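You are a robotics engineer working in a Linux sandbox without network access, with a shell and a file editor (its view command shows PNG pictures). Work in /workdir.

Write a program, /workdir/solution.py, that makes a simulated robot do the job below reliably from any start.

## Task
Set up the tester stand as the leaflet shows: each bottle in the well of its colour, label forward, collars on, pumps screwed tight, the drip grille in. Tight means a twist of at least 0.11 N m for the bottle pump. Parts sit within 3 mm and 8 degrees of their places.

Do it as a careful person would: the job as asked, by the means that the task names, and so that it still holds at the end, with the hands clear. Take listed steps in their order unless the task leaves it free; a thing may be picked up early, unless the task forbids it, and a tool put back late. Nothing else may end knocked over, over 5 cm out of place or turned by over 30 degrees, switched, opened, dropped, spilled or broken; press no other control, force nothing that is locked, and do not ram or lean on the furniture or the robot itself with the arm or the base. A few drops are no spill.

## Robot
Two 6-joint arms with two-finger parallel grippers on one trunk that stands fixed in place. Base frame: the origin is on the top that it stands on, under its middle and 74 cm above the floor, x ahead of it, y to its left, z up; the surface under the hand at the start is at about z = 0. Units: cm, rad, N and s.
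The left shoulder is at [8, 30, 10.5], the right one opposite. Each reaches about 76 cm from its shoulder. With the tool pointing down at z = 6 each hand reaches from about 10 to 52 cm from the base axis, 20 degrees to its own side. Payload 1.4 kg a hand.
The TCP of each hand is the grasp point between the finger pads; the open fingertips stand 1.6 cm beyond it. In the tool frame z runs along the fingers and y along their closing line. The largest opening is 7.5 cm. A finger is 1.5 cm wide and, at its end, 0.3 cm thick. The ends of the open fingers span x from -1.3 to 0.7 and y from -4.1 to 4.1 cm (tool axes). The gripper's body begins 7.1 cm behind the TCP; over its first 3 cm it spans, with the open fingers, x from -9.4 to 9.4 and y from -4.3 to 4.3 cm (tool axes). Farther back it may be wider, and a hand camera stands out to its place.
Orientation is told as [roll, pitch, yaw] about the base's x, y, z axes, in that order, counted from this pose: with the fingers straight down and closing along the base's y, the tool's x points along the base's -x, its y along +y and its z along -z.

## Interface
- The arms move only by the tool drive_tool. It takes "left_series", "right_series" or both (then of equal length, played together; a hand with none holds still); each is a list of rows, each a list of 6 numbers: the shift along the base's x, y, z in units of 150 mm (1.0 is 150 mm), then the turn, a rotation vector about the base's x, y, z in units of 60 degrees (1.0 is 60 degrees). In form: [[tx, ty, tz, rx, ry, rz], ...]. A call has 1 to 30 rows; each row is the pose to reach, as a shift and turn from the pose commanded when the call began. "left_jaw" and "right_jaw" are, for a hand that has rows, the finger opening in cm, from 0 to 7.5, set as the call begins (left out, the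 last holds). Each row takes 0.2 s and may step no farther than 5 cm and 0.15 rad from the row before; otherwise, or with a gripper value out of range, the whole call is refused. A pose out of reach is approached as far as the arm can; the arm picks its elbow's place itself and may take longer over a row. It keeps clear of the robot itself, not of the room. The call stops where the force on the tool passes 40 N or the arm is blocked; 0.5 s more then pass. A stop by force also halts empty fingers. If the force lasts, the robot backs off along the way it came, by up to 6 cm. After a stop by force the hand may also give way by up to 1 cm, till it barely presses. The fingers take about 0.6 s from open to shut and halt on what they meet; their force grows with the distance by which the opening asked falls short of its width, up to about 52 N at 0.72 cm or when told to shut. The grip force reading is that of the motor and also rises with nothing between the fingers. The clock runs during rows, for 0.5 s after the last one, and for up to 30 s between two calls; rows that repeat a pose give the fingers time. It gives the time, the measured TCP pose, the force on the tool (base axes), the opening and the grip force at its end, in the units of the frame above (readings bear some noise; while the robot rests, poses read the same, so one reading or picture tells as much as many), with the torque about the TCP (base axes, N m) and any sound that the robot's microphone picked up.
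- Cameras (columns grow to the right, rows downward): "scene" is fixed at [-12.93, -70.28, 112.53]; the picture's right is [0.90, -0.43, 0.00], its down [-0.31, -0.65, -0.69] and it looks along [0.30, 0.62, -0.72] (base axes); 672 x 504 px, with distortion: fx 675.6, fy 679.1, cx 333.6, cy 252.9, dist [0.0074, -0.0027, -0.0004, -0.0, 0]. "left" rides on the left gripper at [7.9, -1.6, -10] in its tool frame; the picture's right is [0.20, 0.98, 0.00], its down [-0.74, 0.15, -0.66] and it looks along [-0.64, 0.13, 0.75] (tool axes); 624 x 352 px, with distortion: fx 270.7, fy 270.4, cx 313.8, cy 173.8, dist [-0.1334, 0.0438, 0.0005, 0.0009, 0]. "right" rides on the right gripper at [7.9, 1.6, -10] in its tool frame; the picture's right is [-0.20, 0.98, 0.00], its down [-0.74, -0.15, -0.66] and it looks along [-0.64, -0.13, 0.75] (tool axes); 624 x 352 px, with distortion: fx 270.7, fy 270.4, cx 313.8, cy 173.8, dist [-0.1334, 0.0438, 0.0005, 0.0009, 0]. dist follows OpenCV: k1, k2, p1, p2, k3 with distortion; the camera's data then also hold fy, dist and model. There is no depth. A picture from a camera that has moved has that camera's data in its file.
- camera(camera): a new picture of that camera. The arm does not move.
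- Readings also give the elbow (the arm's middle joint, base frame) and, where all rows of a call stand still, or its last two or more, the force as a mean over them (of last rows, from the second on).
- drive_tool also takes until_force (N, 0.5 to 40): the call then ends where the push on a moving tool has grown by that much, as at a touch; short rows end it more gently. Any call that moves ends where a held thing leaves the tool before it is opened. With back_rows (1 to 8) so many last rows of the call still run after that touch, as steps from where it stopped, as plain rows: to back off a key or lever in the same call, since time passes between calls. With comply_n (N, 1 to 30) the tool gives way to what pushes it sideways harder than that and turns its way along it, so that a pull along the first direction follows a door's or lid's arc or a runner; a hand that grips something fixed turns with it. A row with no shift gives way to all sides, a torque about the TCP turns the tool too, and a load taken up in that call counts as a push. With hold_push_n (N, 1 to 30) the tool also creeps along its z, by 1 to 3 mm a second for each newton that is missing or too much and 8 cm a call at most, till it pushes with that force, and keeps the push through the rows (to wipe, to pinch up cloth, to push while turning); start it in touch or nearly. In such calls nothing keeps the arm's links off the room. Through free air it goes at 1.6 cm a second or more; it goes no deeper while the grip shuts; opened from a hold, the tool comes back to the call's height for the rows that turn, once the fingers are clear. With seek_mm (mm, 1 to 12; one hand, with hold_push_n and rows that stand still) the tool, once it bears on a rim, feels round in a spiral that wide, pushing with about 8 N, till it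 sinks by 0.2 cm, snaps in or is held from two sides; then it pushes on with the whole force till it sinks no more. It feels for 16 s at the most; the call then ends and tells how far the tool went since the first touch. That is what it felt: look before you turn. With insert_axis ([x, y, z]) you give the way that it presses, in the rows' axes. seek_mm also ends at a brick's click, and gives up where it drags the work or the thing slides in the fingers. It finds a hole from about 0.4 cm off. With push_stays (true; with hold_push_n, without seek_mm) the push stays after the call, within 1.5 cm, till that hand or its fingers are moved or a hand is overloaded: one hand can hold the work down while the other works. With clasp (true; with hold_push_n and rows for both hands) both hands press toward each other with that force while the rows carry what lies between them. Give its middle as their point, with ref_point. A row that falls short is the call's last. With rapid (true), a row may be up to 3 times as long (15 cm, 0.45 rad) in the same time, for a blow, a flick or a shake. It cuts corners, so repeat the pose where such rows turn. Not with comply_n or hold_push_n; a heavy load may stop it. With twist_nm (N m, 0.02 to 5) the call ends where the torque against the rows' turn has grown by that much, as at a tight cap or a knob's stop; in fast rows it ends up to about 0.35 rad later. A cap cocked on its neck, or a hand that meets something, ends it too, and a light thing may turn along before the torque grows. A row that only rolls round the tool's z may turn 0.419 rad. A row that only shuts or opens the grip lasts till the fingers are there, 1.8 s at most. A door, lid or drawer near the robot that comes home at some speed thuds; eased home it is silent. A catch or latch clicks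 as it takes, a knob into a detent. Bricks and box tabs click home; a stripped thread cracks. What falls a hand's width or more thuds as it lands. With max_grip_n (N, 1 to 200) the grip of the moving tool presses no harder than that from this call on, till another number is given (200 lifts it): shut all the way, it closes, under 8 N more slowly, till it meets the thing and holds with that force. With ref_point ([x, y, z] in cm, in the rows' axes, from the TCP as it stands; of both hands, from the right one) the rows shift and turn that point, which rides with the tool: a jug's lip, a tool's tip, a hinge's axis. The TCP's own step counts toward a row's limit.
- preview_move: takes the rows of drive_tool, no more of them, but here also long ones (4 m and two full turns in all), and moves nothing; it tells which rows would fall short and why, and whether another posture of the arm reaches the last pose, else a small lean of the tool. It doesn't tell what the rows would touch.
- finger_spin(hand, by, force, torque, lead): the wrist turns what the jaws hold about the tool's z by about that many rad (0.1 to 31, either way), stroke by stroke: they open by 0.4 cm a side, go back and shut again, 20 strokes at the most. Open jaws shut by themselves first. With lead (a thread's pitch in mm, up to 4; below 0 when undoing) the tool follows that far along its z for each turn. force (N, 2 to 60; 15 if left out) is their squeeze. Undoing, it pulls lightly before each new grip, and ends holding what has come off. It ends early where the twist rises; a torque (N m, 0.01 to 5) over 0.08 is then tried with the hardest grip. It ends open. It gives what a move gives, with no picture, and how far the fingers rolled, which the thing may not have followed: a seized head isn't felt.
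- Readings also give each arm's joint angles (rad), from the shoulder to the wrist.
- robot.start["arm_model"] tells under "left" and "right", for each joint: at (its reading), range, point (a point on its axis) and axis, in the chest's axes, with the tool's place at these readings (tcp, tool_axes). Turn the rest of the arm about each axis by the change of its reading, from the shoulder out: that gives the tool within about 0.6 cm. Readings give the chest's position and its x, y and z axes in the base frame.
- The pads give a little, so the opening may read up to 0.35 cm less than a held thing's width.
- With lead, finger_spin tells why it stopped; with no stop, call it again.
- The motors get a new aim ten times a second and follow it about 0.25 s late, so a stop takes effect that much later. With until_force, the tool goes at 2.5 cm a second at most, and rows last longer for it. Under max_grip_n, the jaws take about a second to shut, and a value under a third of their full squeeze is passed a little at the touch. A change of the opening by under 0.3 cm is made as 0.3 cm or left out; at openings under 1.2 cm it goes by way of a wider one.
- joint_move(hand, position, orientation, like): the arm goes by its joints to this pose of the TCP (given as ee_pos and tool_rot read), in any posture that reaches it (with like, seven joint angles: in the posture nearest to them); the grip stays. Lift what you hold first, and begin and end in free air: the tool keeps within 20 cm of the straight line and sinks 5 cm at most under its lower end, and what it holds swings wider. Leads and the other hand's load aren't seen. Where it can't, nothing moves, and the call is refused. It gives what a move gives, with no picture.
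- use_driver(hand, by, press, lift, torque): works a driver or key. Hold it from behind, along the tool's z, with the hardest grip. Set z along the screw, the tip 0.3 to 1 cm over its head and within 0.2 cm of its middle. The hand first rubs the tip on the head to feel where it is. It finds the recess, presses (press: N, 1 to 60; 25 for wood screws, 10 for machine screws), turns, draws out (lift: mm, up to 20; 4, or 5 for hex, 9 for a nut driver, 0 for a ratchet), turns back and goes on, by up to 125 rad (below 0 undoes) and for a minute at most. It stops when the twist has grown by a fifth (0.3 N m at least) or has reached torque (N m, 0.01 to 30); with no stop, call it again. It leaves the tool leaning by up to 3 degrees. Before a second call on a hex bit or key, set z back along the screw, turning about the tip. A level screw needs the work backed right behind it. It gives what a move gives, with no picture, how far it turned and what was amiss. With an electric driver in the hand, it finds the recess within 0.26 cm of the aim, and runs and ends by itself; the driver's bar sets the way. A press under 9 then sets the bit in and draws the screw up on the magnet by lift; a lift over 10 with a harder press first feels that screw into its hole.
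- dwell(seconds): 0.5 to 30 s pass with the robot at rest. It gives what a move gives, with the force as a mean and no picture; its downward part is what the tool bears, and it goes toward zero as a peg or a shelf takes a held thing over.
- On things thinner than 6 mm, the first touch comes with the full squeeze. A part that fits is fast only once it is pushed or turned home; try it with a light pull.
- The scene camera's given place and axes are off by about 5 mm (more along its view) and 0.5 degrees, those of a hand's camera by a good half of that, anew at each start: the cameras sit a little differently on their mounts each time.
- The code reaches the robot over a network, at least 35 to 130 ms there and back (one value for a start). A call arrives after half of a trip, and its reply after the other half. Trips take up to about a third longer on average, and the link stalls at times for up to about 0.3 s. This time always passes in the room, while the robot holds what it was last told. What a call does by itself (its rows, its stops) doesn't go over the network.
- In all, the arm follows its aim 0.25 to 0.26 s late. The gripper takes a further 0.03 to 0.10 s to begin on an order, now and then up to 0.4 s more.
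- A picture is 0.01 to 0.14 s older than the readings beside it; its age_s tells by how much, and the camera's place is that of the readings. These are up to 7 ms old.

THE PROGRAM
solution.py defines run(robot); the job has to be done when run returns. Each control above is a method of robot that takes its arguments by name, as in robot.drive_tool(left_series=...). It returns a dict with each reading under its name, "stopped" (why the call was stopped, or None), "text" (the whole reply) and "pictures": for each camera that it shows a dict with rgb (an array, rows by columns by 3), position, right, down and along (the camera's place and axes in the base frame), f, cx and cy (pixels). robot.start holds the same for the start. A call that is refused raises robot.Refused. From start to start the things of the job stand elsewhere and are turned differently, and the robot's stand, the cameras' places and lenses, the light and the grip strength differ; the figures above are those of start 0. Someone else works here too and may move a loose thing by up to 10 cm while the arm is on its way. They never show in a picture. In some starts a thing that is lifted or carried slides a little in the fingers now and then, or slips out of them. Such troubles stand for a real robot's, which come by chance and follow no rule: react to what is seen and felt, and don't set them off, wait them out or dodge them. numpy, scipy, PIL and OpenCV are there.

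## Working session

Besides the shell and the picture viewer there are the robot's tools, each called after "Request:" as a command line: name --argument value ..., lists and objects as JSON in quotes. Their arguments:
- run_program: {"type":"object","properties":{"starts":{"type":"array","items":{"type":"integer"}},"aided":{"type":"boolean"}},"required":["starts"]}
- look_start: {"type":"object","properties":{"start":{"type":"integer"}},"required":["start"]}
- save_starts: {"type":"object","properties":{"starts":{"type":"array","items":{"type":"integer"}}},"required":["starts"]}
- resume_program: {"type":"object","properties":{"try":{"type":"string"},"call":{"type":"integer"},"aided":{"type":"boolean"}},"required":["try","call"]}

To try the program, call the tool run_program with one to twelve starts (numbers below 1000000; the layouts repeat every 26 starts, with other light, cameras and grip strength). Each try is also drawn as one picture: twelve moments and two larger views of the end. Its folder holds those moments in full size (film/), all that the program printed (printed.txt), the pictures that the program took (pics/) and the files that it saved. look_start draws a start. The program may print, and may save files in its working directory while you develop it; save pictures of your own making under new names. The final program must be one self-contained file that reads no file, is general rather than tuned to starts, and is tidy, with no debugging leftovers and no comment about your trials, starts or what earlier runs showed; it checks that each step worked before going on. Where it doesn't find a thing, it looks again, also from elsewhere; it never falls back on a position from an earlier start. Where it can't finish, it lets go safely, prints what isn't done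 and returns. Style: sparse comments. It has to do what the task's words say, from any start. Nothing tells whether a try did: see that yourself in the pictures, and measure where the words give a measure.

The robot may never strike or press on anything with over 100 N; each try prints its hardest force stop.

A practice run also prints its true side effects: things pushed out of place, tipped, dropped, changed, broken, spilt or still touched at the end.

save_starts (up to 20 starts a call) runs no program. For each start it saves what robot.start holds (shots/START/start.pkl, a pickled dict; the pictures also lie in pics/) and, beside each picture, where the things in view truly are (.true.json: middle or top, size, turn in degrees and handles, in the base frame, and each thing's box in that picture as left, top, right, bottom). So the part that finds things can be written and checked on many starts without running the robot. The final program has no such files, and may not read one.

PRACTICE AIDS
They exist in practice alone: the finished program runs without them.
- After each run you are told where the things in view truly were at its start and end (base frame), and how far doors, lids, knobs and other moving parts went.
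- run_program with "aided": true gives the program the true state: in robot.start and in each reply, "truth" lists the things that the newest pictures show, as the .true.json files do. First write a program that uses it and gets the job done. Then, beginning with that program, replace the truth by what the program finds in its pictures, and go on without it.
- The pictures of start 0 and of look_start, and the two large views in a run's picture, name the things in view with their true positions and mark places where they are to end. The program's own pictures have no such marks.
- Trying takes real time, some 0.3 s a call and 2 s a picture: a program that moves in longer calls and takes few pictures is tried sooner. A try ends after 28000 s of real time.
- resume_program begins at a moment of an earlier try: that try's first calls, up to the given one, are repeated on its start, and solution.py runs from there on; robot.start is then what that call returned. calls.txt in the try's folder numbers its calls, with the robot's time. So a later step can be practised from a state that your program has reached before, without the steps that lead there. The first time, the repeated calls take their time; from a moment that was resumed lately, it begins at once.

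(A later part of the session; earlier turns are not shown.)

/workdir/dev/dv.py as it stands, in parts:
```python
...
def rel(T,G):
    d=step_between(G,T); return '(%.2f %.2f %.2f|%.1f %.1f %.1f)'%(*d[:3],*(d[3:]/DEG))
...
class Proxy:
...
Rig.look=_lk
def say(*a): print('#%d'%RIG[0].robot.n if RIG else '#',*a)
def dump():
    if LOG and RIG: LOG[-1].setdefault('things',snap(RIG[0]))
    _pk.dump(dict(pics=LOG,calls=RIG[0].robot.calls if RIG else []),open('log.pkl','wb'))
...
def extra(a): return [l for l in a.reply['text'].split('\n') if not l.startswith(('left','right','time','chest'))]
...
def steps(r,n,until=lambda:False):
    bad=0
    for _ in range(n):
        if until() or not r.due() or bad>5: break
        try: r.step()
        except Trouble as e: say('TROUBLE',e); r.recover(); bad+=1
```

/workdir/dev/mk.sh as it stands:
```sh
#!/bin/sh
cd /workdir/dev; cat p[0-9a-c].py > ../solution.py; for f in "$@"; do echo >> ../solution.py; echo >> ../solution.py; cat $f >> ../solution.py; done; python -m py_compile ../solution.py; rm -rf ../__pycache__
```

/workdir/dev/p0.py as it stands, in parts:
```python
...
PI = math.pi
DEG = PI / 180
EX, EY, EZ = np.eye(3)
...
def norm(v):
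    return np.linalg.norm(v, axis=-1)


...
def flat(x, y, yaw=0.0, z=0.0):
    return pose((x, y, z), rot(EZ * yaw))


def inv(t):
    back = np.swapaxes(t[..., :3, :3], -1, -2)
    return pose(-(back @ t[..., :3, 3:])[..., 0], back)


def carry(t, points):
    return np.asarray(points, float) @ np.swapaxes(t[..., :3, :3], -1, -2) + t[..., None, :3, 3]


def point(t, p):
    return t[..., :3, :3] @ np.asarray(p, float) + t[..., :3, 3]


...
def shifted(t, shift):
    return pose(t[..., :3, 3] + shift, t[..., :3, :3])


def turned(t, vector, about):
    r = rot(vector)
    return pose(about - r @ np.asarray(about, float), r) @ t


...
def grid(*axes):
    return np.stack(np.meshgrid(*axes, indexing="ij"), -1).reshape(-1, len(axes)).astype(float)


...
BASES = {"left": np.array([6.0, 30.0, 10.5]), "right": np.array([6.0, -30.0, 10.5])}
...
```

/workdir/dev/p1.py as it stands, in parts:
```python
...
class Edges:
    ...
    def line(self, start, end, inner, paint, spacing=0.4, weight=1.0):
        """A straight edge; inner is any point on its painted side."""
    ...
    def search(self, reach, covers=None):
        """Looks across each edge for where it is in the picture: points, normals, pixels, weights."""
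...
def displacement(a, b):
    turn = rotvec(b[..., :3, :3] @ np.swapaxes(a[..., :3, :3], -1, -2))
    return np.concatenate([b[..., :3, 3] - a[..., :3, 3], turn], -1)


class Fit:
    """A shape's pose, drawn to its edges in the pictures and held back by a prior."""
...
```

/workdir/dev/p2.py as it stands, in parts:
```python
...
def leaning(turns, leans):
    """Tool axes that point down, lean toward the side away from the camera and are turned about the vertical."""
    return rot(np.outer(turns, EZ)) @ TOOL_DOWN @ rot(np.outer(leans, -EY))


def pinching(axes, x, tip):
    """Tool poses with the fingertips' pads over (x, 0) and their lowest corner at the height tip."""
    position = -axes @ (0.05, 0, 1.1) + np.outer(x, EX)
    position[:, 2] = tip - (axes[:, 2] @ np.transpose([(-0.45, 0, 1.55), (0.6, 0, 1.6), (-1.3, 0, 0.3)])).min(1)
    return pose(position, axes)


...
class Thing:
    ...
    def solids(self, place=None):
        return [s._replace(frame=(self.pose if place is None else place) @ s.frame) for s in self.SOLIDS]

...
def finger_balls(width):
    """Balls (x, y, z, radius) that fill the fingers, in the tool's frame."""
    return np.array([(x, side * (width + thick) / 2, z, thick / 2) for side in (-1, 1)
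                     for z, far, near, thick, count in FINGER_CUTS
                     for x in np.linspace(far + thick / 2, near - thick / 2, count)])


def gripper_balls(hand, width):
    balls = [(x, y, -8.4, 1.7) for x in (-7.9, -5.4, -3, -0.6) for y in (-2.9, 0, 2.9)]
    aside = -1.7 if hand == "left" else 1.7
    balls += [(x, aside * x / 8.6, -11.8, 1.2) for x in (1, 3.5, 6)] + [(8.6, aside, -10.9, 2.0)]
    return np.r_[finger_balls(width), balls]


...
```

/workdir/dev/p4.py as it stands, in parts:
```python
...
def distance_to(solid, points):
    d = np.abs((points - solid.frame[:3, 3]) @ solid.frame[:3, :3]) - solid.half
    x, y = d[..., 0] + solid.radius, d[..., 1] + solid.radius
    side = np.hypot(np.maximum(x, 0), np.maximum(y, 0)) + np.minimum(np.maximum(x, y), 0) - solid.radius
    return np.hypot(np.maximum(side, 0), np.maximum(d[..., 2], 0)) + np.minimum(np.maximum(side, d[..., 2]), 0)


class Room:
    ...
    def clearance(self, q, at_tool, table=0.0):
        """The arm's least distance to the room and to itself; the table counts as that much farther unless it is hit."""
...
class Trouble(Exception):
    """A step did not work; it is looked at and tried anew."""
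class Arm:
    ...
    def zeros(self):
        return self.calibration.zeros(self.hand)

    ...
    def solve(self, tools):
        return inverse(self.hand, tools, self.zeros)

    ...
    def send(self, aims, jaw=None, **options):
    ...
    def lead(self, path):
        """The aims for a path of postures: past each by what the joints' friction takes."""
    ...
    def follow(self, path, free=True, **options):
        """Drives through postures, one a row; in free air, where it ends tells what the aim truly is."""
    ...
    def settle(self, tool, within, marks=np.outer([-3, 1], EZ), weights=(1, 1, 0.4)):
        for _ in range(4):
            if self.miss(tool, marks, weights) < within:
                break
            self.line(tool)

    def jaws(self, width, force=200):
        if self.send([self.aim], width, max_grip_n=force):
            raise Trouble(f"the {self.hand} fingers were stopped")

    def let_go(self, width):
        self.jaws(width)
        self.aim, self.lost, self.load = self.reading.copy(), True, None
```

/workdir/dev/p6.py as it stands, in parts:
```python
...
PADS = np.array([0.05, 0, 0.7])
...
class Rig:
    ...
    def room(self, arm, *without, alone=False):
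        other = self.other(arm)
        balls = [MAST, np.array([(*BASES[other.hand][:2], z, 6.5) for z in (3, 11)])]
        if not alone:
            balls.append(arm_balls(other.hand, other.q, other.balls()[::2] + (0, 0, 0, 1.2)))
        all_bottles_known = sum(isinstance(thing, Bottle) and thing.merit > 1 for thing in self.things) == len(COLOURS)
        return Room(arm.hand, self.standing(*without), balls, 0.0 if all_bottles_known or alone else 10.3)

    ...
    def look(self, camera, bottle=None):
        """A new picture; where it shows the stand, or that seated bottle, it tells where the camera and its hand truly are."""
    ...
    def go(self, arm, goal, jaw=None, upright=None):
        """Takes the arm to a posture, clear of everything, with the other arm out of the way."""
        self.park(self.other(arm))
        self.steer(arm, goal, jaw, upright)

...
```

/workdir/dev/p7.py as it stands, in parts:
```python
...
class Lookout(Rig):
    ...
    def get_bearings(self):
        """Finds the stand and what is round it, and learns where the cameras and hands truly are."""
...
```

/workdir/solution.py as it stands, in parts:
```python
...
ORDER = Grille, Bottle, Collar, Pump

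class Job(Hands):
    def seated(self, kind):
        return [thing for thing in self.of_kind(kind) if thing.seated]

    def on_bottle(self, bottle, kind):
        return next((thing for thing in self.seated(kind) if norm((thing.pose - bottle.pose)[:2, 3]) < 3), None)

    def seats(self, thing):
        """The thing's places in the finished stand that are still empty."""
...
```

```bash
cd /workdir/dev; mv pa.py pb.py; cat > pa.py <<'EOF'


# ---------------------------------------------------------------- screwing the pumps down

YAW_STEP, LEANS, WIDE = 5 * DEG, np.arange(0, 46, 5) * DEG, 7.3


def over_head(pump, yaws, leans, lift=0.0):
    """Tool poses that have the pump's head between the pads, from above."""
    yaws, leans = np.broadcast_arrays(np.atleast_1d(yaws), leans)
    middle = point(pump.pose, 3 * EZ)
    return shifted(pinching(leaning(yaws, leans), 0 * yaws, 2.35 + lift), middle - 3 * EZ)


class Fitter(Hands):
    def see_pump(self, arm, pump, bottle):
        """Looks at a pump on its bottle: where its spout points, and how high it sits."""
        picture, covers = self.look(arm.hand, bottle), self.covers(pump)
        fits = [Fit(pump.draw, pump.pose @ flat(0, 0, yaw), [picture], (0.3, 0.3, 0.3, 0.02, 0.02, 0.3), (10, 6, 3, 2), covers=covers)
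                for yaw in np.arange(12) * PI / 6]
        fit = max(fits, key=lambda fit: fit.support * (1.05 if fit is fits[0] else 1))
        if fit.quality < 0.35:
            raise Trouble("the pump is not seen on its bottle")
        pump.pose = fit.pose
        return fit

    def stroke_for(self, arm, pump, bottle):
        """The longest clockwise turn that the arm can give the pump, its fingers clear of the spout: length, first yaw, lean."""
        outward = math.atan2(*(pump.centre - BASES[arm.hand])[1::-1])
        leans, yaws = grid(LEANS, outward + np.arange(-28, 29) * YAW_STEP).T
        tools = over_head(pump, yaws, leans)
        q, margin = arm.solve(np.array([tools, shifted(tools, 0.6 * EZ)]))
        free = margin.min(0) > 0.04
        free[free] = self.room(arm, pump, bottle, alone=True).clearance(q[0, free], gripper_balls(arm.hand, WIDE)) > 0.25
        spout, balls = pump.solids()[2], finger_balls(2.7)
        clear = (distance_to(spout, carry(tools, balls[:, :3])) - balls[:, 3]).min(1) > 0.12
        free, runs = free.reshape(len(LEANS), -1), np.zeros((len(LEANS), len(yaws) // len(LEANS)))
        for k in range(1, runs.shape[1]):
            runs[:, k] = (runs[:, k - 1] + YAW_STEP) * free[:, k] * free[:, k - 1]
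        lengths = np.minimum(runs.ravel(), 3.3) * clear
        k = np.argmax(lengths - 0.5 * leans - 0.02 * np.abs(yaws - outward - 0.5 * lengths))
        return lengths[k], yaws[k], leans[k]
EOF
cat > e6.py <<'EOF'
def tp(r,p):
    T=[t for t in (r.robot.truth or []) if 'pump' in t['name']]
    if not T: return ''
    t=min(T,key=lambda t:norm(np.array(t['centre'])-p.centre)); return 'TRUE %s yaw %s tilt %s %s'%(t['centre'],t['yaw'],t['tilt'],t['foot_top_z'])
def run(robot):
    r=Fitter2(Proxy(robot))
    try:
        r.get_bearings(); r.search(*ORDER); say('survey',r.robot.t)
        steps(r,12)
        p=r.seated(Pump)[0]; B=r.seated(Bottle)[0]
        a=max(r.arms.values(),key=lambda a:r.stroke_for(a,p,B)[0]); L,y,lean=r.stroke_for(a,p,B)
        r.go(a,a.solve(over_head(p,y-L/2,lean+.15,2.6)[0])[0],WIDE); r.see_pump(a,p,B)
        a.line(over_head(p,y-L/2,lean,0.3)[0],4); now=(y-L/2,lean)
        twists=[.15,.15,.2,.3,.45,.7,1.]; n=0
        for k in range(16):
            f=r.see_pump(a,p,B); say('pump q %.2f'%f.quality,rel(p.pose,B.pose),tp(r,p))
            L,y,lean=r.stroke_for(a,p,B); s=np.linspace(0,1,3+int(abs(y-now[0])/.13))[1:]
            a.follow(a.solve(inv(a.error)@over_head(p,now[0]+s*(y-now[0]),now[1]+s*(lean-now[1]),.3*(s<1)))[0])
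            r.see_pump(a,p,B); a.settle(over_head(p,y,lean)[0],.15)
            a.jaws(0,15 if n<2 else 50); T0=a.tool; c=point(T0,PADS)*(1,1,0); t0=np.array(a.reply[a.hand+'_ft_torque'])
            say('stroke',k,'L %.0f lean %.0f'%(L/DEG,lean/DEG),'w',a.width,a.reply[a.hand+'_grip_force'],rel(a.tool,over_head(p,y,lean)[0]),t0)
            c=point(p.pose,3*EZ)
            path=a.solve(inv(a.error)@np.array([shifted(turned(T0,-t*EZ,c),-min(t,.3)*EZ) for t in np.linspace(0,L,2+int(L/(.11 if n==0 else .03)))[1:]]))[0]
            aims,_=a.lead(path); st=a.send(aims,twist_nm=twists[n]); d=displacement(T0,a.tool)
            say('  tw',twists[n],'turned %.0f'%(d[5]/DEG),(point(a.tool,PADS)-point(T0,PADS)).round(2),st,a.reply[a.hand+'_contact_force'],a.reply[a.hand+'_ft_torque'],[x for x in extra(a) if 'stopped' not in x])
            now=(y+d[5] if st else y-L,lean); a.let_go(WIDE); n+=bool(st)
            if n==len(twists): break
        r.see_pump(a,p,B); say(rel(p.pose,B.pose),tp(r,p))
    except Exception: print(_tb.format_exc()[-900:])
    dump()
class Fitter2(Job):
    def due(self): return next((k for k in (Bottle,Collar,Pump) if not self.seated(k)),None)
    def seats(self,t):
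        S=Job.seats(self,t)
        if isinstance(t,(Collar,Pump)): S=S[norm((S-self.seated(Bottle)[0].pose)[:,:2,3])<2]
        return S
EOF
sed -i 's/class Job(Hands)/class Job(Fitter)/' pb.py; sed -i 's/RIG\[0\].robot.n if RIG/RIG[0].robot.n if RIG/' dv.py; ./mk.sh dv.py e6.py
```

```text
(no output)
```

Request:
run_program --starts '[4]' --aided true

```text
start 4: the program ran to its end; ended at 212 s after 119 calls; force stops 0; side effects: ts pump is still touched; picture: runs/013_start4/film.png
truly, at the start (base frame, cm): blue tester bottle middle [41.4, 3.0, 5.7], turned -67.0 degrees; tester collar middle [43.7, -6.6, 0.5], turned -39.0 degrees; orange tester bottle middle [32.9, 16.9, 5.7], turned -69.0 degrees; tester collar middle [24.5, -9.8, 0.5], turned 146.0 degrees; green tester bottle middle [42.1, 14.8, 5.7], turned 31.0 degrees; tester collar middle [16.1, -17.1, 0.5], turned 4.0 degrees; pink tester bottle middle [46.1, -14.1, 5.7], turned 100.0 degrees; tester collar middle [42.9, -66.2, 0.5], turned 141.0 degrees; drip grille middle [15.1, 5.0, 0.7], turned -105.0 degrees; bottle pump middle [18.9, -56.5, 1.5], turned -106.0 degrees; bottle pump middle [20.4, -63.9, 1.5], turned 147.0 degrees; bottle pump middle [18.5, -38.4, 1.5], turned -46.0 degrees; bottle pump middle [20.5, -48.8, 1.5], turned -103.0 degrees; leaflet middle [64.2, -35.6, 13.3], turned -90.0 degrees; sealed cotton pads carton middle [68.0, 27.0, 4.5], turned -89.0 degrees; sealed tint gloves carton middle [68.0, 55.0, 4.5], turned -82.0 degrees
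truly, at the end (base frame, cm): blue tester bottle middle [36.5, -14.7, 6.5], turned -90.0 degrees; tester collar middle [43.7, -6.6, 0.5], turned -39.0 degrees; orange tester bottle middle [32.9, 16.9, 5.7], turned -69.0 degrees; tester collar middle [36.4, -14.7, 10.3], turned -95.0 degrees; green tester bottle middle [42.1, 14.8, 5.7], turned 31.0 degrees; tester collar middle [16.1, -17.1, 0.5], turned 4.0 degrees; pink tester bottle middle [46.1, -14.1, 5.7], turned 100.0 degrees; tester collar middle [42.9, -66.2, 0.5], turned 141.0 degrees; drip grille middle [15.1, 5.0, 0.7], turned -105.0 degrees; bottle pump middle [35.0, -14.7, 18.2], turned -173.0 degrees; bottle pump middle [20.4, -63.9, 1.5], turned 147.0 degrees; bottle pump middle [18.5, -38.4, 1.5], turned -46.0 degrees; bottle pump middle [20.5, -48.8, 1.5], turned -103.0 degrees; small mirror middle [45.5, 67.8, 4.7], turned -110.0 degrees; leaflet middle [64.2, -35.6, 13.3], turned -90.0 degrees; grooved post middle [47.0, 78.0, 5.2], turned -98.0 degrees
0.78 (0.01 0.04 -0.09|0.2 0.1 -0.2)
#47 PUT blue bottle right cost 0.2 lean 36 open 7.0 FINAL t 124
#51   hover (-0.05 0.01 0.28|0.3 0.3 -0.3) S err (0.08 0.02 0.03|0.1 0.1 -0.3)
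#53   sink 0.2 True (0.00 0.14 0.52|1.0 0.4 0.2) [0.1, 0.7, -0.7]
#54   sink -0.3 True (-0.01 0.19 0.05|1.3 0.5 -0.2) [-0.2, -0.5, -0.6]
#57   CONFIRM blue bottle True q 0.80 [ 0.27  0.01 -0.13] dz 0.17
#57 PICK collar right cost 4.3 lean -10 open 5.9 FINAL [ 24. -10.   1.] t 136
#65   held w 3.38 q 0.72 (0.02 0.01 0.01|0.0 0.0 -0.2)
#65 PUT collar right cost 0.7 lean -10 open 5.8 FINAL t 149
#81   hover (-0.08 -0.07 0.08|-0.2 0.1 -0.1) S err (-0.28 0.01 -0.07|-0.1 0.0 -0.1)
#82   sink 1.6 True (0.03 -0.05 1.54|-0.0 -0.2 -0.0) [0.2, -0.3, 0.5]
#83   sink 0.2 True (-0.01 0.04 0.18|0.0 -0.1 -0.1) [-0.8, 1.9, 1.9]
#86   CONFIRM collar True q 0.91 [-0.05 -0.01  0.28] dz 0.37
#86 PICK pump right cost 3.5 lean 64 open 5.4 FINAL [ 16. -56.   2.] t 174
#94   load True q 0.58 (0.21 -0.58 -0.15|-14.5 -4.4 14.4)
#94   held w 3.10 q 0.58 (-0.25 0.22 -0.26|13.4 14.9 5.9)
#94 PUT pump right cost 0.2 lean 49 open 5.5 FINAL t 186
#97   load False q 0.58 (0.00 0.00 0.00|0.0 0.0 0.0)
#99   load False q 0.58 (0.00 0.00 0.00|0.0 0.0 0.0)
#99 TROUBLE the pump is not seen in the hand
#99 PUT pump right cost 0.2 lean 49 open 5.5 FINAL t 196
#101   load False q 0.58 (0.00 0.00 0.00|0.0 0.0 0.0)
#103   load False q 0.58 (0.00 0.00 0.00|0.0 0.0 0.0)
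#103 TROUBLE the pump is not seen in the hand
#103 PUT pump right cost 0.2 lean 49 open 5.5 FINAL t 199
#105   load False q 0.58 (0.00 0.00 0.00|0.0 0.0 0.0)
#107   load False q 0.58 (0.00 0.00 0.00|0.0 0.0 0.0)
#107 TROUBLE the pump is not seen in the hand
#107 PUT pump right cost 0.2 lean 49 open 5.5 FINAL t 202
#109   load False q 0.58 (0.00 0.00 0.00|0.0 0.0 0.0)
#111   load False q 0.58 (0.00 0.00 0.00|0.0 0.0 0.0)
#111 TROUBLE the pump is not seen in the hand
#111 PUT pump right cost 0.2 lean 49 open 5.5 FINAL t 205
#113   load False q 0.58 (0.00 0.00 0.00|0.0 0.0 0.0)
#115   load False q 0.58 (0.00 0.00 0.00|0.0 0.0 0.0)
#115 TROUBLE the pump is not seen in the hand
#115 PUT pump right cost 0.2 lean 49 open 5.5 FINAL t 208
#117   load False q 0.58 (0.00 0.00 0.00|0.0 0.0 0.0)
#119   load False q 0.58 (0.00 0.00 0.00|0.0 0.0 0.0)
#119 TROUBLE the pump is not seen in the hand
Traceback (most recent call last):
  File "solution.py", line 2283, in run
    p=r.seated(Pump)[0]; B=r.seated(Bottle)[0]
      ~~~~~~~~~~~~~~^^^
IndexError: list index out of range
```

```bash
cd /workdir; ls dev; wc -l dev/p*.py; cat dev/mk.sh; cat dev/p0.py dev/p1.py
```

```text
a1.py
a2.py
a3.py
a4.py
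a4b.py
a5.py
a6.py
b1.py
b2.py
b3.py
b4.py
b5.py
b6.py
ba0.py
c1.py
cal.pkl
cal2.pkl
col.py
d1.py
d2.py
dv.py
e1.py
e2.py
e3.py
e4.py
e5.py
e6.py
ed.py
f1.py
f2.py
fix.pkl
g1.py
g2.py
g3.py
k1.py
k2.py
kin0.py
lib.py
m1.py
m2.py
m3.py
m4.py
m5.py
mk.sh
mont.py
o1.py
o2.py
p0.py
p1.py
p2.py
p3.py
p4.py
p5.py
p6.py
p7.py
p8.py
p9.py
pa.py
pb.py
s1.py
s2.py
s3.py
stands.pkl
t1.py
t2.py
tr.py
u.py
v.py
x0.py
x1.py
   190 dev/p0.py
   308 dev/p1.py
   316 dev/p2.py
   118 dev/p3.py
   237 dev/p4.py
   200 dev/p5.py
   158 dev/p6.py
   283 dev/p7.py
   133 dev/p8.py
   119 dev/p9.py
    42 dev/pa.py
   104 dev/pb.py
  2208 total
#!/bin/sh
cd /workdir/dev; cat p[0-9a-c].py > ../solution.py; for f in "$@"; do echo >> ../solution.py; echo >> ../solution.py; cat $f >> ../solution.py; done; python -m py_compile ../solution.py; rm -rf ../__pycache__
"""Sets up the tester stand: grille, bottles, collars and pumps, in the leaflet's order.

Lengths are in cm, angles in rad; a pose is a 4 x 4 matrix in the base frame.
"""
import itertools
import math
from collections import namedtuple
from functools import cached_property

import cv2
import numpy as np
from scipy import ndimage
from scipy.sparse.csgraph import dijkstra
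from scipy.spatial.distance import cdist
from scipy.spatial.transform import Rotation

PI = math.pi
DEG = PI / 180
EX, EY, EZ = np.eye(3)
HANDS = ("left", "right")


# ---------------------------------------------------------------- geometry

def norm(v):
    return np.linalg.norm(v, axis=-1)


def unit(v):
    v = np.asarray(v, float)
    return v / np.maximum(norm(v), 1e-9)[..., None]


def wrap(angle):
    return (angle + PI) % (2 * PI) - PI


def rot(vector):
    return Rotation.from_rotvec(vector).as_matrix()


def rotvec(matrix):
    return Rotation.from_matrix(matrix[..., :3, :3]).as_rotvec()


def pose(position=(0, 0, 0), axes=np.eye(3)):
    position, axes = np.asarray(position, float), np.asarray(axes, float)
    out = np.zeros(np.broadcast_shapes(position.shape[:-1], axes.shape[:-2]) + (4, 4))
    out[..., :3, :3], out[..., :3, 3], out[..., 3, 3] = axes, position, 1
    return out


def flat(x, y, yaw=0.0, z=0.0):
    return pose((x, y, z), rot(EZ * yaw))


def inv(t):
    back = np.swapaxes(t[..., :3, :3], -1, -2)
    return pose(-(back @ t[..., :3, 3:])[..., 0], back)


def carry(t, points):
    return np.asarray(points, float) @ np.swapaxes(t[..., :3, :3], -1, -2) + t[..., None, :3, 3]


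def point(t, p):
    return t[..., :3, :3] @ np.asarray(p, float) + t[..., :3, 3]


def yaw_of(t):
    return math.atan2(t[1, 0], t[0, 0])


def angle_between(a, b):
    return np.arccos(np.clip(np.sum(unit(a) * unit(b), -1), -1, 1))


def axes_from(z, x):
    z = unit(z)
    y = unit(np.cross(z, x))
    return np.stack([np.cross(y, z), y, z + 0 * y], -1)


def shifted(t, shift):
    return pose(t[..., :3, 3] + shift, t[..., :3, :3])


def turned(t, vector, about):
    r = rot(vector)
    return pose(about - r @ np.asarray(about, float), r) @ t


def nudged(t, step):
    """The pose moved by step: a shift and a turn in its own axes."""
    return t @ pose(step[:3], rot(step[3:]))


def step_between(a, b):
    d = inv(a) @ b
    return np.concatenate([d[..., :3, 3], rotvec(d)], -1)


def blend(a, b, shares):
    shares = np.asarray(shares, float)[:, None]
    turn = rotvec(b[:3, :3] @ a[:3, :3].T)
    return pose(a[:3, 3] + shares * (b[:3, 3] - a[:3, 3]), rot(shares * turn) @ a[:3, :3])


def grid(*axes):
    return np.stack(np.meshgrid(*axes, indexing="ij"), -1).reshape(-1, len(axes)).astype(float)


def circle(radius, z, count=24):
    a = np.arange(count) * 2 * PI / count
    return np.stack([radius * np.cos(a), radius * np.sin(a), z + 0 * a], -1)


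# ---------------------------------------------------------------- kinematics

TOOL_DOWN = np.diag([-1.0, 1.0, -1.0])
FLANGE_TO_TOOL = pose((16.63, 0, -4.4), [[0, 0, 1], [0, 1, 0], [-1, 0, 0]])
UPPER_ARM, FOREARM, WRIST = 26.4, (24.5, 6.0), 7.4
BASES = {"left": np.array([6.0, 30.0, 10.5]), "right": np.array([6.0, -30.0, 10.5])}
LOWER = np.array([-2.58, -1.536, 0.035, -1.536, -1.536, -2.059])
UPPER = np.array([2.58, 2.059, 3.054, 1.536, 1.536, 2.059])


def joints_read(hand, angles):
    """Readings as (swing, shoulder, elbow, pitch, side, roll), the same senses for both arms."""
    side = 1 if hand == "right" else -1
    a = angles
    return np.array([side * a[0], a[1], a[3], a[4], side * (PI / 2 - a[5]), side * a[6]])


def hinge(axis, angle, position=(0, 0, 0)):
    i, j = (axis + 1) % 3, (axis + 2) % 3
    out = np.zeros(np.shape(angle) + (4, 4))
    out[..., i, i] = out[..., j, j] = np.cos(angle)
    out[..., j, i], out[..., i, j] = np.sin(angle), -np.sin(angle)
    out[..., axis, axis] = out[..., 3, 3] = 1
    out[..., :3, 3] = position
    return out


def links(hand, q):
    """The poses of the six links and of the tool."""
    q = np.moveaxis(np.asarray(q, float), -1, 0)
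    out = [hinge(2, q[0], BASES[hand])]
    for step in (hinge(1, q[1], (2, 0, 0)), hinge(1, q[2] - PI / 2, (0, 0, UPPER_ARM)),
                 hinge(1, q[3], (FOREARM[0], 0, FOREARM[1])), hinge(2, q[4], (WRIST, 0, 0)),
                 hinge(0, q[5]), FLANGE_TO_TOOL):
        out.append(out[-1] @ step)
    return out


def forward(hand, q):
    return links(hand, q)[-1]


def inverse(hand, tool, zeros=0.0):
    """Joint angles for tool poses, and how far they stay inside their ranges (below 0: out of reach)."""
    flange = tool @ inv(FLANGE_TO_TOOL)
    w = flange[..., :3, 3] - BASES[hand]
    swing = np.arctan2(w[..., 1], w[..., 0])
    r = (hinge(2, -swing) @ flange)[..., :3, :3]
    side = np.arcsin(np.clip(r[..., 1, 0], -1, 1))
    pitch = np.arctan2(-r[..., 2, 0], r[..., 0, 0])
    roll = np.arctan2(-r[..., 1, 2], r[..., 1, 1])
    out = np.hypot(w[..., 0], w[..., 1]) - 2 - WRIST * np.cos(pitch)
    up = w[..., 2] + WRIST * np.sin(pitch)
    fore, crook = math.hypot(*FOREARM), math.atan2(FOREARM[1], FOREARM[0])
    cosine = (out ** 2 + up ** 2 - UPPER_ARM ** 2 - fore ** 2) / (2 * UPPER_ARM * fore)
    bend = np.arccos(np.clip(cosine, -1, 1))
    shoulder = np.arctan2(out, up) - np.arctan2(fore * np.sin(bend), UPPER_ARM + fore * np.cos(bend))
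    elbow = bend + crook
    q = np.stack([swing, shoulder, elbow, pitch - shoulder - elbow + PI / 2, side, roll], -1)
    return q, np.minimum(slack(q - zeros), 0.5 * (bend - 0.35))


def slack(q):
    return np.minimum(q - LOWER, UPPER - q).min(-1)


def jacobian(hand, q):
    """The tool's step in its own axes for a small turn of each joint."""
    frames = links(hand, q)
    tool = frames[-1]
    axes = np.array([f[:3, i] for f, i in zip(frames, (2, 1, 1, 1, 2, 0))])
    levers = tool[:3, 3] - np.array([f[:3, 3] for f in frames[:6]])
    return np.vstack([(np.cross(axes, levers) @ tool[:3, :3]).T, (axes @ tool[:3, :3]).T])


# ---------------------------------------------------------------- pictures

# hue and its spread in degrees, least saturation, least brightness
PAINTS = {"purple": (44, 17, 0.13, 0.05), "pink": (10, 16, 0.13, 0.4), "orange": (-61, 12, 0.42, 0.3),
          "yellow": (-82, 9, 0.36, 0.35), "green": (-128, 18, 0.26, 0.2), "blue": (150, 18, 0.22, 0.2)}
COLOURS = ("blue", "orange", "green", "pink")


def ramp(x, width):
    return np.clip(0.5 + x / width, 0, 1)


def sample(image, uv, outside=0.0):
    uv = np.asarray(uv, np.float32)
    flat_uv = uv.reshape(-1, 2)
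    count = len(flat_uv)
    padded = np.zeros((count // 1024 + 1, 1024, 2), np.float32)
    padded.reshape(-1, 2)[:count] = flat_uv
    out = cv2.remap(image, padded, None, cv2.INTER_LINEAR, borderValue=(outside,) * 3)
    return out.reshape((-1,) + image.shape[2:])[:count].reshape(uv.shape[:-1] + image.shape[2:])


class Picture:
    """A camera picture, balanced so that the table is a grey of brightness 1."""

    def __init__(self, data, camera="scene", cast=None):
        self.raw, self.camera = np.asarray(data["rgb"]), camera
        u, _, v = np.linalg.svd(np.array([data["right"], data["down"], data["along"]], float).T)
        self.given = pose(data["position"], u @ v)
        self.pose, self.q, self.width, self.tool = self.given, np.zeros(6), 0.0, None
        self.focal = np.array([data["f"], data.get("fy", data["f"])], float)
        self.centre = np.array([data["cx"], data["cy"]], float) - 0.5
        self.dist = np.array(data.get("dist", np.zeros(5)), float)
        self.hidden = np.zeros(self.raw.shape[:2], np.float32)
        self.cast, self.masks = cast, {}

    def lens(self, local):
        depth = np.maximum(local[..., 2], 0.5)
        x, y = np.clip(local[..., 0] / depth, -3, 3), np.clip(local[..., 1] / depth, -3, 3)
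        k1, k2, p1, p2, k3 = self.dist
        r = x * x + y * y
        g = 1 + r * (k1 + r * (k2 + r * k3))
        uv = np.stack([x * g + 2 * p1 * x * y + p2 * (r + 2 * x * x),
                       y * g + p1 * (r + 2 * y * y) + 2 * p2 * x * y], -1) * self.focal + self.centre
        return np.where(local[..., 2:] > 0.5, uv, -1e3)

    def project(self, points):
        return self.lens((np.asarray(points, float) - self.pose[:3, 3]) @ self.pose[:3, :3])

    def rays(self, uv):
        (fx, fy), (cx, cy) = self.focal, self.centre
        xy = cv2.undistortPoints(np.asarray(uv, float).reshape(-1, 1, 2),
                                 np.array([[fx, 0, cx], [0, fy, cy], [0, 0, 1]]), self.dist)[:, 0]
        return unit(np.c_[xy, np.ones(len(xy))] @ self.pose[:3, :3].T)

    def on_level(self, uv, z):
        rays = self.rays(uv)
        return self.pose[:3, 3] + rays * ((z - self.pose[2, 3]) / np.minimum(rays[:, 2], -1e-3))[:, None]

    def scale(self, points):
        """Pixels to a centimetre there."""
        way = points - self.pose[:3, 3]
        return self.focal[0] / norm(way) / np.maximum(unit(way) @ self.pose[:3, 2], 0.6) ** 0.8

    def shows(self, uv):
        return sample(self.hidden, uv, 1.0) < 0.01

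    def hide(self, points, margin, mask=None):
        local, mask = carry(inv(self.pose), points), self.hidden if mask is None else mask
        local = local[local[:, 2] > np.maximum(0.6, 0.45 * norm(local[:, :2]))]
        if len(local) >= 3:
            hull = cv2.convexHull(self.lens(local).round().astype(np.int32))
            cv2.fillConvexPoly(mask, hull, 1.0)
            cv2.polylines(mask, [hull], True, 1.0, 2 * margin + 1)

    def hide_balls(self, balls, margin):
        for ball in balls:
            across = axes_from(ball[:3] - self.pose[:3, 3], EX + 0.3 * EY)
            if angle_between(across[:, 2], self.pose[:3, 2]) < 1.2:
                self.hide(ball[:3] + circle(1.08 * ball[3], 0, 8) @ across.T, margin)

    @cached_property
    def white(self):
        soft = cv2.blur(self.raw, (5, 5)).astype(np.float32)
        uv = self.project(grid(np.arange(8, 56, 1.0), np.arange(-50, 50, 1.0), [0]))
        for pixels in (sample(soft, uv[self.shows(uv)]), soft[::4, ::4].reshape(-1, 3)):
            cast = np.array([1.02, 1.0, 0.94]) if self.cast is None else self.cast
            level = pixels / cast + 1
            grey = pixels[(level.max(1) < 1.17 * level.min(1)) & (pixels[:, 1] > 75)]
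            if len(grey) > 100:
                return np.median(grey, 0) if self.cast is None else np.median(grey[:, 1]) * cast
        return 135 * cast

    @cached_property
    def rgb(self):
        return cv2.GaussianBlur((self.raw / self.white).astype(np.float32), (0, 0), 0.6)

    @cached_property
    def light(self):
        return self.rgb.mean(2)

    def tint(self, haze):
        """Hue and saturation; more haze leaves dark pixels less of their colour."""
        log = np.log(cv2.GaussianBlur(self.rgb, (0, 0), 0.5) + haze)
        a, b = log[..., 0] - log[..., 1], log[..., 2] - log[..., 1]
        return np.arctan2(b, a) / DEG, np.hypot(a, b)

    @cached_property
    def chroma(self):
        return self.tint(0.046)

    def mask(self, paint):
        """How surely each pixel has this paint, from 0 to 1."""
        if paint not in self.masks:
            self.masks[paint] = self.classify(paint).astype(np.float32)
        return self.masks[paint]

    def classify(self, paint):
        hue, saturation = self.tint(0.012) if paint.startswith("any") else self.chroma
        if paint.split()[-1] in PAINTS:
            middle, spread, least, dimmest = PAINTS[paint.split()[-1]]
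            off = np.abs((hue - middle + 180) % 360 - 180)
            pure = ramp(spread - off, 8) * ramp(saturation - least, 0.6 * least)
            if paint.startswith("any"):
                return 0.5 * pure + 0.5 * ramp(spread + 6 - off, 12) * ramp(saturation - 0.45 * least - 0.008 / (self.light + 0.01), 0.4 * least)
            return pure * ramp(self.rgb.max(2) - dimmest, 0.5 * dimmest)
        if paint == "tag":
            return np.max([self.mask(c) for c in COLOURS], 0) * ramp(self.light - 0.5, 0.2)
        if paint == "black":
            return ramp(0.5 - self.light, 0.3) * ramp(0.22 - saturation, 0.14)
        if paint == "dark":
            return ramp(0.6 - self.light, 0.7)
        if paint in ("shade", "shine"):
            return np.log(self.light + 0.05) * (1.5 if paint == "shine" else -1.1)
        if paint == "white":
            size = 9 if self.camera == "scene" else 21
            floor = cv2.morphologyEx(self.light, cv2.MORPH_OPEN, np.ones((size, size)))
            return ramp(self.light - floor - 0.13, 0.2) * ramp(self.light - 0.9, 0.3) * ramp(0.16 - saturation, 0.1)
        if paint == "slender":
            around = cv2.medianBlur(np.clip(120 * self.light, 0, 255).astype(np.uint8), 37) / 120
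            return ramp(np.abs(self.light - around) - 0.05, 0.08) * ramp(0.2 - saturation, 0.1) * ramp(self.light - 0.3, 0.15)
        if paint == "table":
            return ramp(0.3 - np.abs(self.light - 1.02), 0.1) * ramp(0.11 - saturation, 0.04)
        raise KeyError(paint)


# ---------------------------------------------------------------- fitting shapes to pictures

class Covers:
    """Solids that hide what lies behind them."""

    def __init__(self, solids):
        self.back = inv(np.array([s.frame for s in solids]).reshape(-1, 4, 4))
        self.half = np.array([s.half - 0.1 * s.radius * (EX + EY) + 0.15 for s in solids]).reshape(-1, 1, 3)

    def block(self, eye, points):
        start = carry(self.back, [eye])
        way = carry(self.back, points - 0.45 * unit(points - eye)) - start + 1e-9
        a, b = (-self.half - start) / way, (self.half - start) / way
        enter, leave = np.minimum(a, b).max(2), np.maximum(a, b).min(2)
        return ((enter < leave) & (enter < 1) & (leave > 0)).any(0)


class Edges:
    """Points on a shape's edges as one camera sees them, with the paint on their inner side."""

    def __init__(self, picture, view):
        self.picture, self.view = picture, view
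        self.eye = inv(view)[:3, 3]
        self.parts = []

    def pixels(self, points):
        return self.picture.lens(np.asarray(points, float) @ self.view[:3, :3].T + self.view[:3, 3])

    def hull(self, cloud):
        cloud = np.asarray(cloud, float)
        local = carry(self.view, cloud)
        xy = local[:, :2] / np.maximum(local[:, 2:], 0.5)
        return cloud[cv2.convexHull((300 * xy).astype(np.float32), returnPoints=False)[:, 0]]

    def within(self, corners, uv, margin=0.0):
        ends = self.pixels(corners)
        along = unit(np.roll(ends, -1, 0) - ends)
        offset = uv[:, None] - ends
        depth = along[:, 0] * offset[..., 1] - along[:, 1] * offset[..., 0]
        return (depth >= -margin).all(1)

    def outline(self, cloud, paint, spacing=0.4, behind=(), inside=(), hole=False, keep=None, weight=1.0):
        """The outline of a convex piece, where the pieces in behind don't cover it."""
        corners = self.hull(cloud)
        sides = np.roll(corners, -1, 0) - corners
        ends = np.cumsum(norm(sides))
        at = np.arange(0.5 * spacing, ends[-1], spacing)
        k = np.searchsorted(ends, at)
        along = unit(sides[k])
        points = corners[k] + sides[k] - along * (ends[k] - at)[:, None]
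        uv = self.pixels(points)
        tangent = unit(self.pixels(points + 0.05 * along) - uv)
        normals = np.c_[tangent[:, 1], -tangent[:, 0]] * (-1 if hole else 1)
        good = np.ones(len(points), bool) if keep is None else keep(points)
        for other in behind:
            good &= ~self.within(self.hull(other), uv, 1.0)
        for other in inside:
            good &= self.within(self.hull(other), uv)
        self.parts.append((paint, points[good], normals[good], weight))

    def line(self, start, end, inner, paint, spacing=0.4, weight=1.0):
        """A straight edge; inner is any point on its painted side."""
        start, end = np.asarray(start, float), np.asarray(end, float)
        count = max(1, round(norm(end - start) / spacing))
        points = start + (end - start) * ((np.arange(count) + 0.5) / count)[:, None]
        uv = self.pixels(points)
        tangent = unit(self.pixels(points + 0.05 * unit(end - start)) - uv)
        normals = np.c_[tangent[:, 1], -tangent[:, 0]]
        side = np.sign(np.sum(normals * (uv - self.pixels(points + 0.05 * unit(inner - points))), 1))
        self.parts.append((paint, points, normals * side[:, None], weight))

    def rectangles(self, centres, x, y, paint):
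        """Level rectangles with half sizes x and y."""
        marks = np.r_[grid([-x, x], [-0.6 * y, 0, 0.6 * y], [0]), grid([0], [-y, y], [0])]
        outward = np.tile(np.r_[np.repeat([-EX, EX], 3, 0), [-EY, EY]], (len(centres), 1))
        points = (centres[:, None] + marks).reshape(-1, 3)
        uv = self.pixels(points)
        tangent = unit(self.pixels(points + 0.05 * np.cross(outward, EZ)) - uv)
        normals = np.c_[tangent[:, 1], -tangent[:, 0]]
        normals *= np.sign(np.sum(normals * (self.pixels(points + 0.05 * outward) - uv), 1))[:, None]
        for ends in (False, True):
            pick = (outward[:, 1] != 0) == ends
            self.parts.append((paint, points[pick], normals[pick], 2.0 if ends else 0.5))

    def search(self, reach, covers=None):
        """Looks across each edge for where it is in the picture: points, normals, pixels, weights."""
        t = np.arange(-reach - 2, reach + 2.01, 0.5)
        found, self.expected, self.total = [], 0.0, 0.0
        for paint, points, normals, weight in self.parts:
            self.total += weight * len(points)
            uv = self.pixels(points)
            good = self.picture.shows(uv + 2 * normals) & self.picture.shows(uv - 2 * normals)
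            if covers and good.any():
                good &= ~covers.block(self.picture.pose[:3, 3], carry(self.picture.pose @ self.view, points))
            if not good.any():
                continue
            points, normals, uv = points[good], normals[good], uv[good]
            self.expected += weight * len(points)
            line = uv[:, None] + normals[:, None] * t[:, None]
            rgb, member = sample(self.picture.rgb, line), sample(self.picture.mask(paint), line)
            clear = self.picture.shows(line)
            slope = norm(rgb[:, 2:] - rgb[:, :-2])
            change = np.clip(member[:, :-8] - member[:, 8:], 0, 1) * (clear[:, :-8] & clear[:, 8:])
            peak = (slope[:, 3:-3] >= slope[:, 2:-4]) & (slope[:, 3:-3] >= slope[:, 4:-2])
            score = peak * change * np.sqrt(slope[:, 3:-3]) * np.exp(-0.5 * (t[4:-4] / reach) ** 2)
            k, row = score.argmax(1), np.arange(len(uv))
            before, top, after = slope[row, k + 2], slope[row, k + 3], slope[row, k + 4]
            fine = 0.25 * (after - before) / np.maximum(2 * top - before - after, 1e-6)
            sure = np.clip(2.5 * change[row, k] - 0.25, 0, 1) * np.clip(top / 0.05, 0, 1) * peak[row, k]
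            found.append((points, normals, uv + normals * (t[k + 4] + np.clip(fine, -0.5, 0.5))[:, None],
                          sure * weight))
        return [np.concatenate(column) for column in zip(*found)]


def displaced(t, d):
    """The pose shifted, and turned about its own origin, in the base's axes."""
    return pose(t[:3, 3] + d[:3], rot(d[3:]) @ t[:3, :3])


def displacement(a, b):
    turn = rotvec(b[..., :3, :3] @ np.swapaxes(a[..., :3, :3], -1, -2))
    return np.concatenate([b[..., :3, 3] - a[..., :3, 3], turn], -1)


class Fit:
    """A shape's pose, drawn to its edges in the pictures and held back by a prior."""

    def __init__(self, draw, start, pictures, spread, reaches, prior=None, covers=None):
        spread = np.asarray(spread, float)
        stiffness = np.linalg.inv(np.diag(spread ** 2) if spread.ndim == 1 else spread)
        prior = start if prior is None else prior
        self.pose = start
        for reach in reaches:
            matches, self.expected, total = [], 0.0, 0.0
            for picture in pictures:
                edges = Edges(picture, inv(picture.pose) @ self.pose)
                draw(edges)
                found = edges.search(reach, covers)
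                self.expected, total = self.expected + edges.expected, total + edges.total
                if found:
                    matches.append((picture, *found))
            for _ in range(3):
                self.information, pull, self.support = np.zeros((6, 6)), np.zeros(6), 0.0
                for picture, points, normals, targets, weights in matches:
                    lever = points @ self.pose[:3, :3].T
                    uv = picture.project(lever + self.pose[:3, 3] + 0.01 * np.eye(4)[:, None, 1:])
                    miss = np.sum((uv[0] - targets) * normals, 1)
                    slope = np.sum((uv[1:] - uv[0]) * normals, 2).T / 0.01
                    rows = np.c_[slope, np.cross(lever, slope)]
                    grain = np.maximum(0.9, 0.065 * picture.scale(lever + self.pose[:3, 3]))
                    scale = np.maximum(0.9 * grain, reach / 3)
                    trust = weights / (1 + (miss / scale) ** 2) / scale ** 2
                    self.information += rows.T @ (rows * trust[:, None])
                    pull += rows.T @ (trust * miss)
                    self.support += np.sum(weights * np.exp(-0.5 * (miss / grain) ** 2))
                off = displacement(prior, self.pose)
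                self.pose = displaced(self.pose, -np.linalg.solve(self.information + stiffness, pull + stiffness @ off))
        self.quality, self.share = self.support / max(self.expected, 1.0), self.expected / max(total, 1.0)
        self.covariance = np.linalg.inv(self.information + stiffness)
        self.strain = math.sqrt(off @ stiffness @ off)
```

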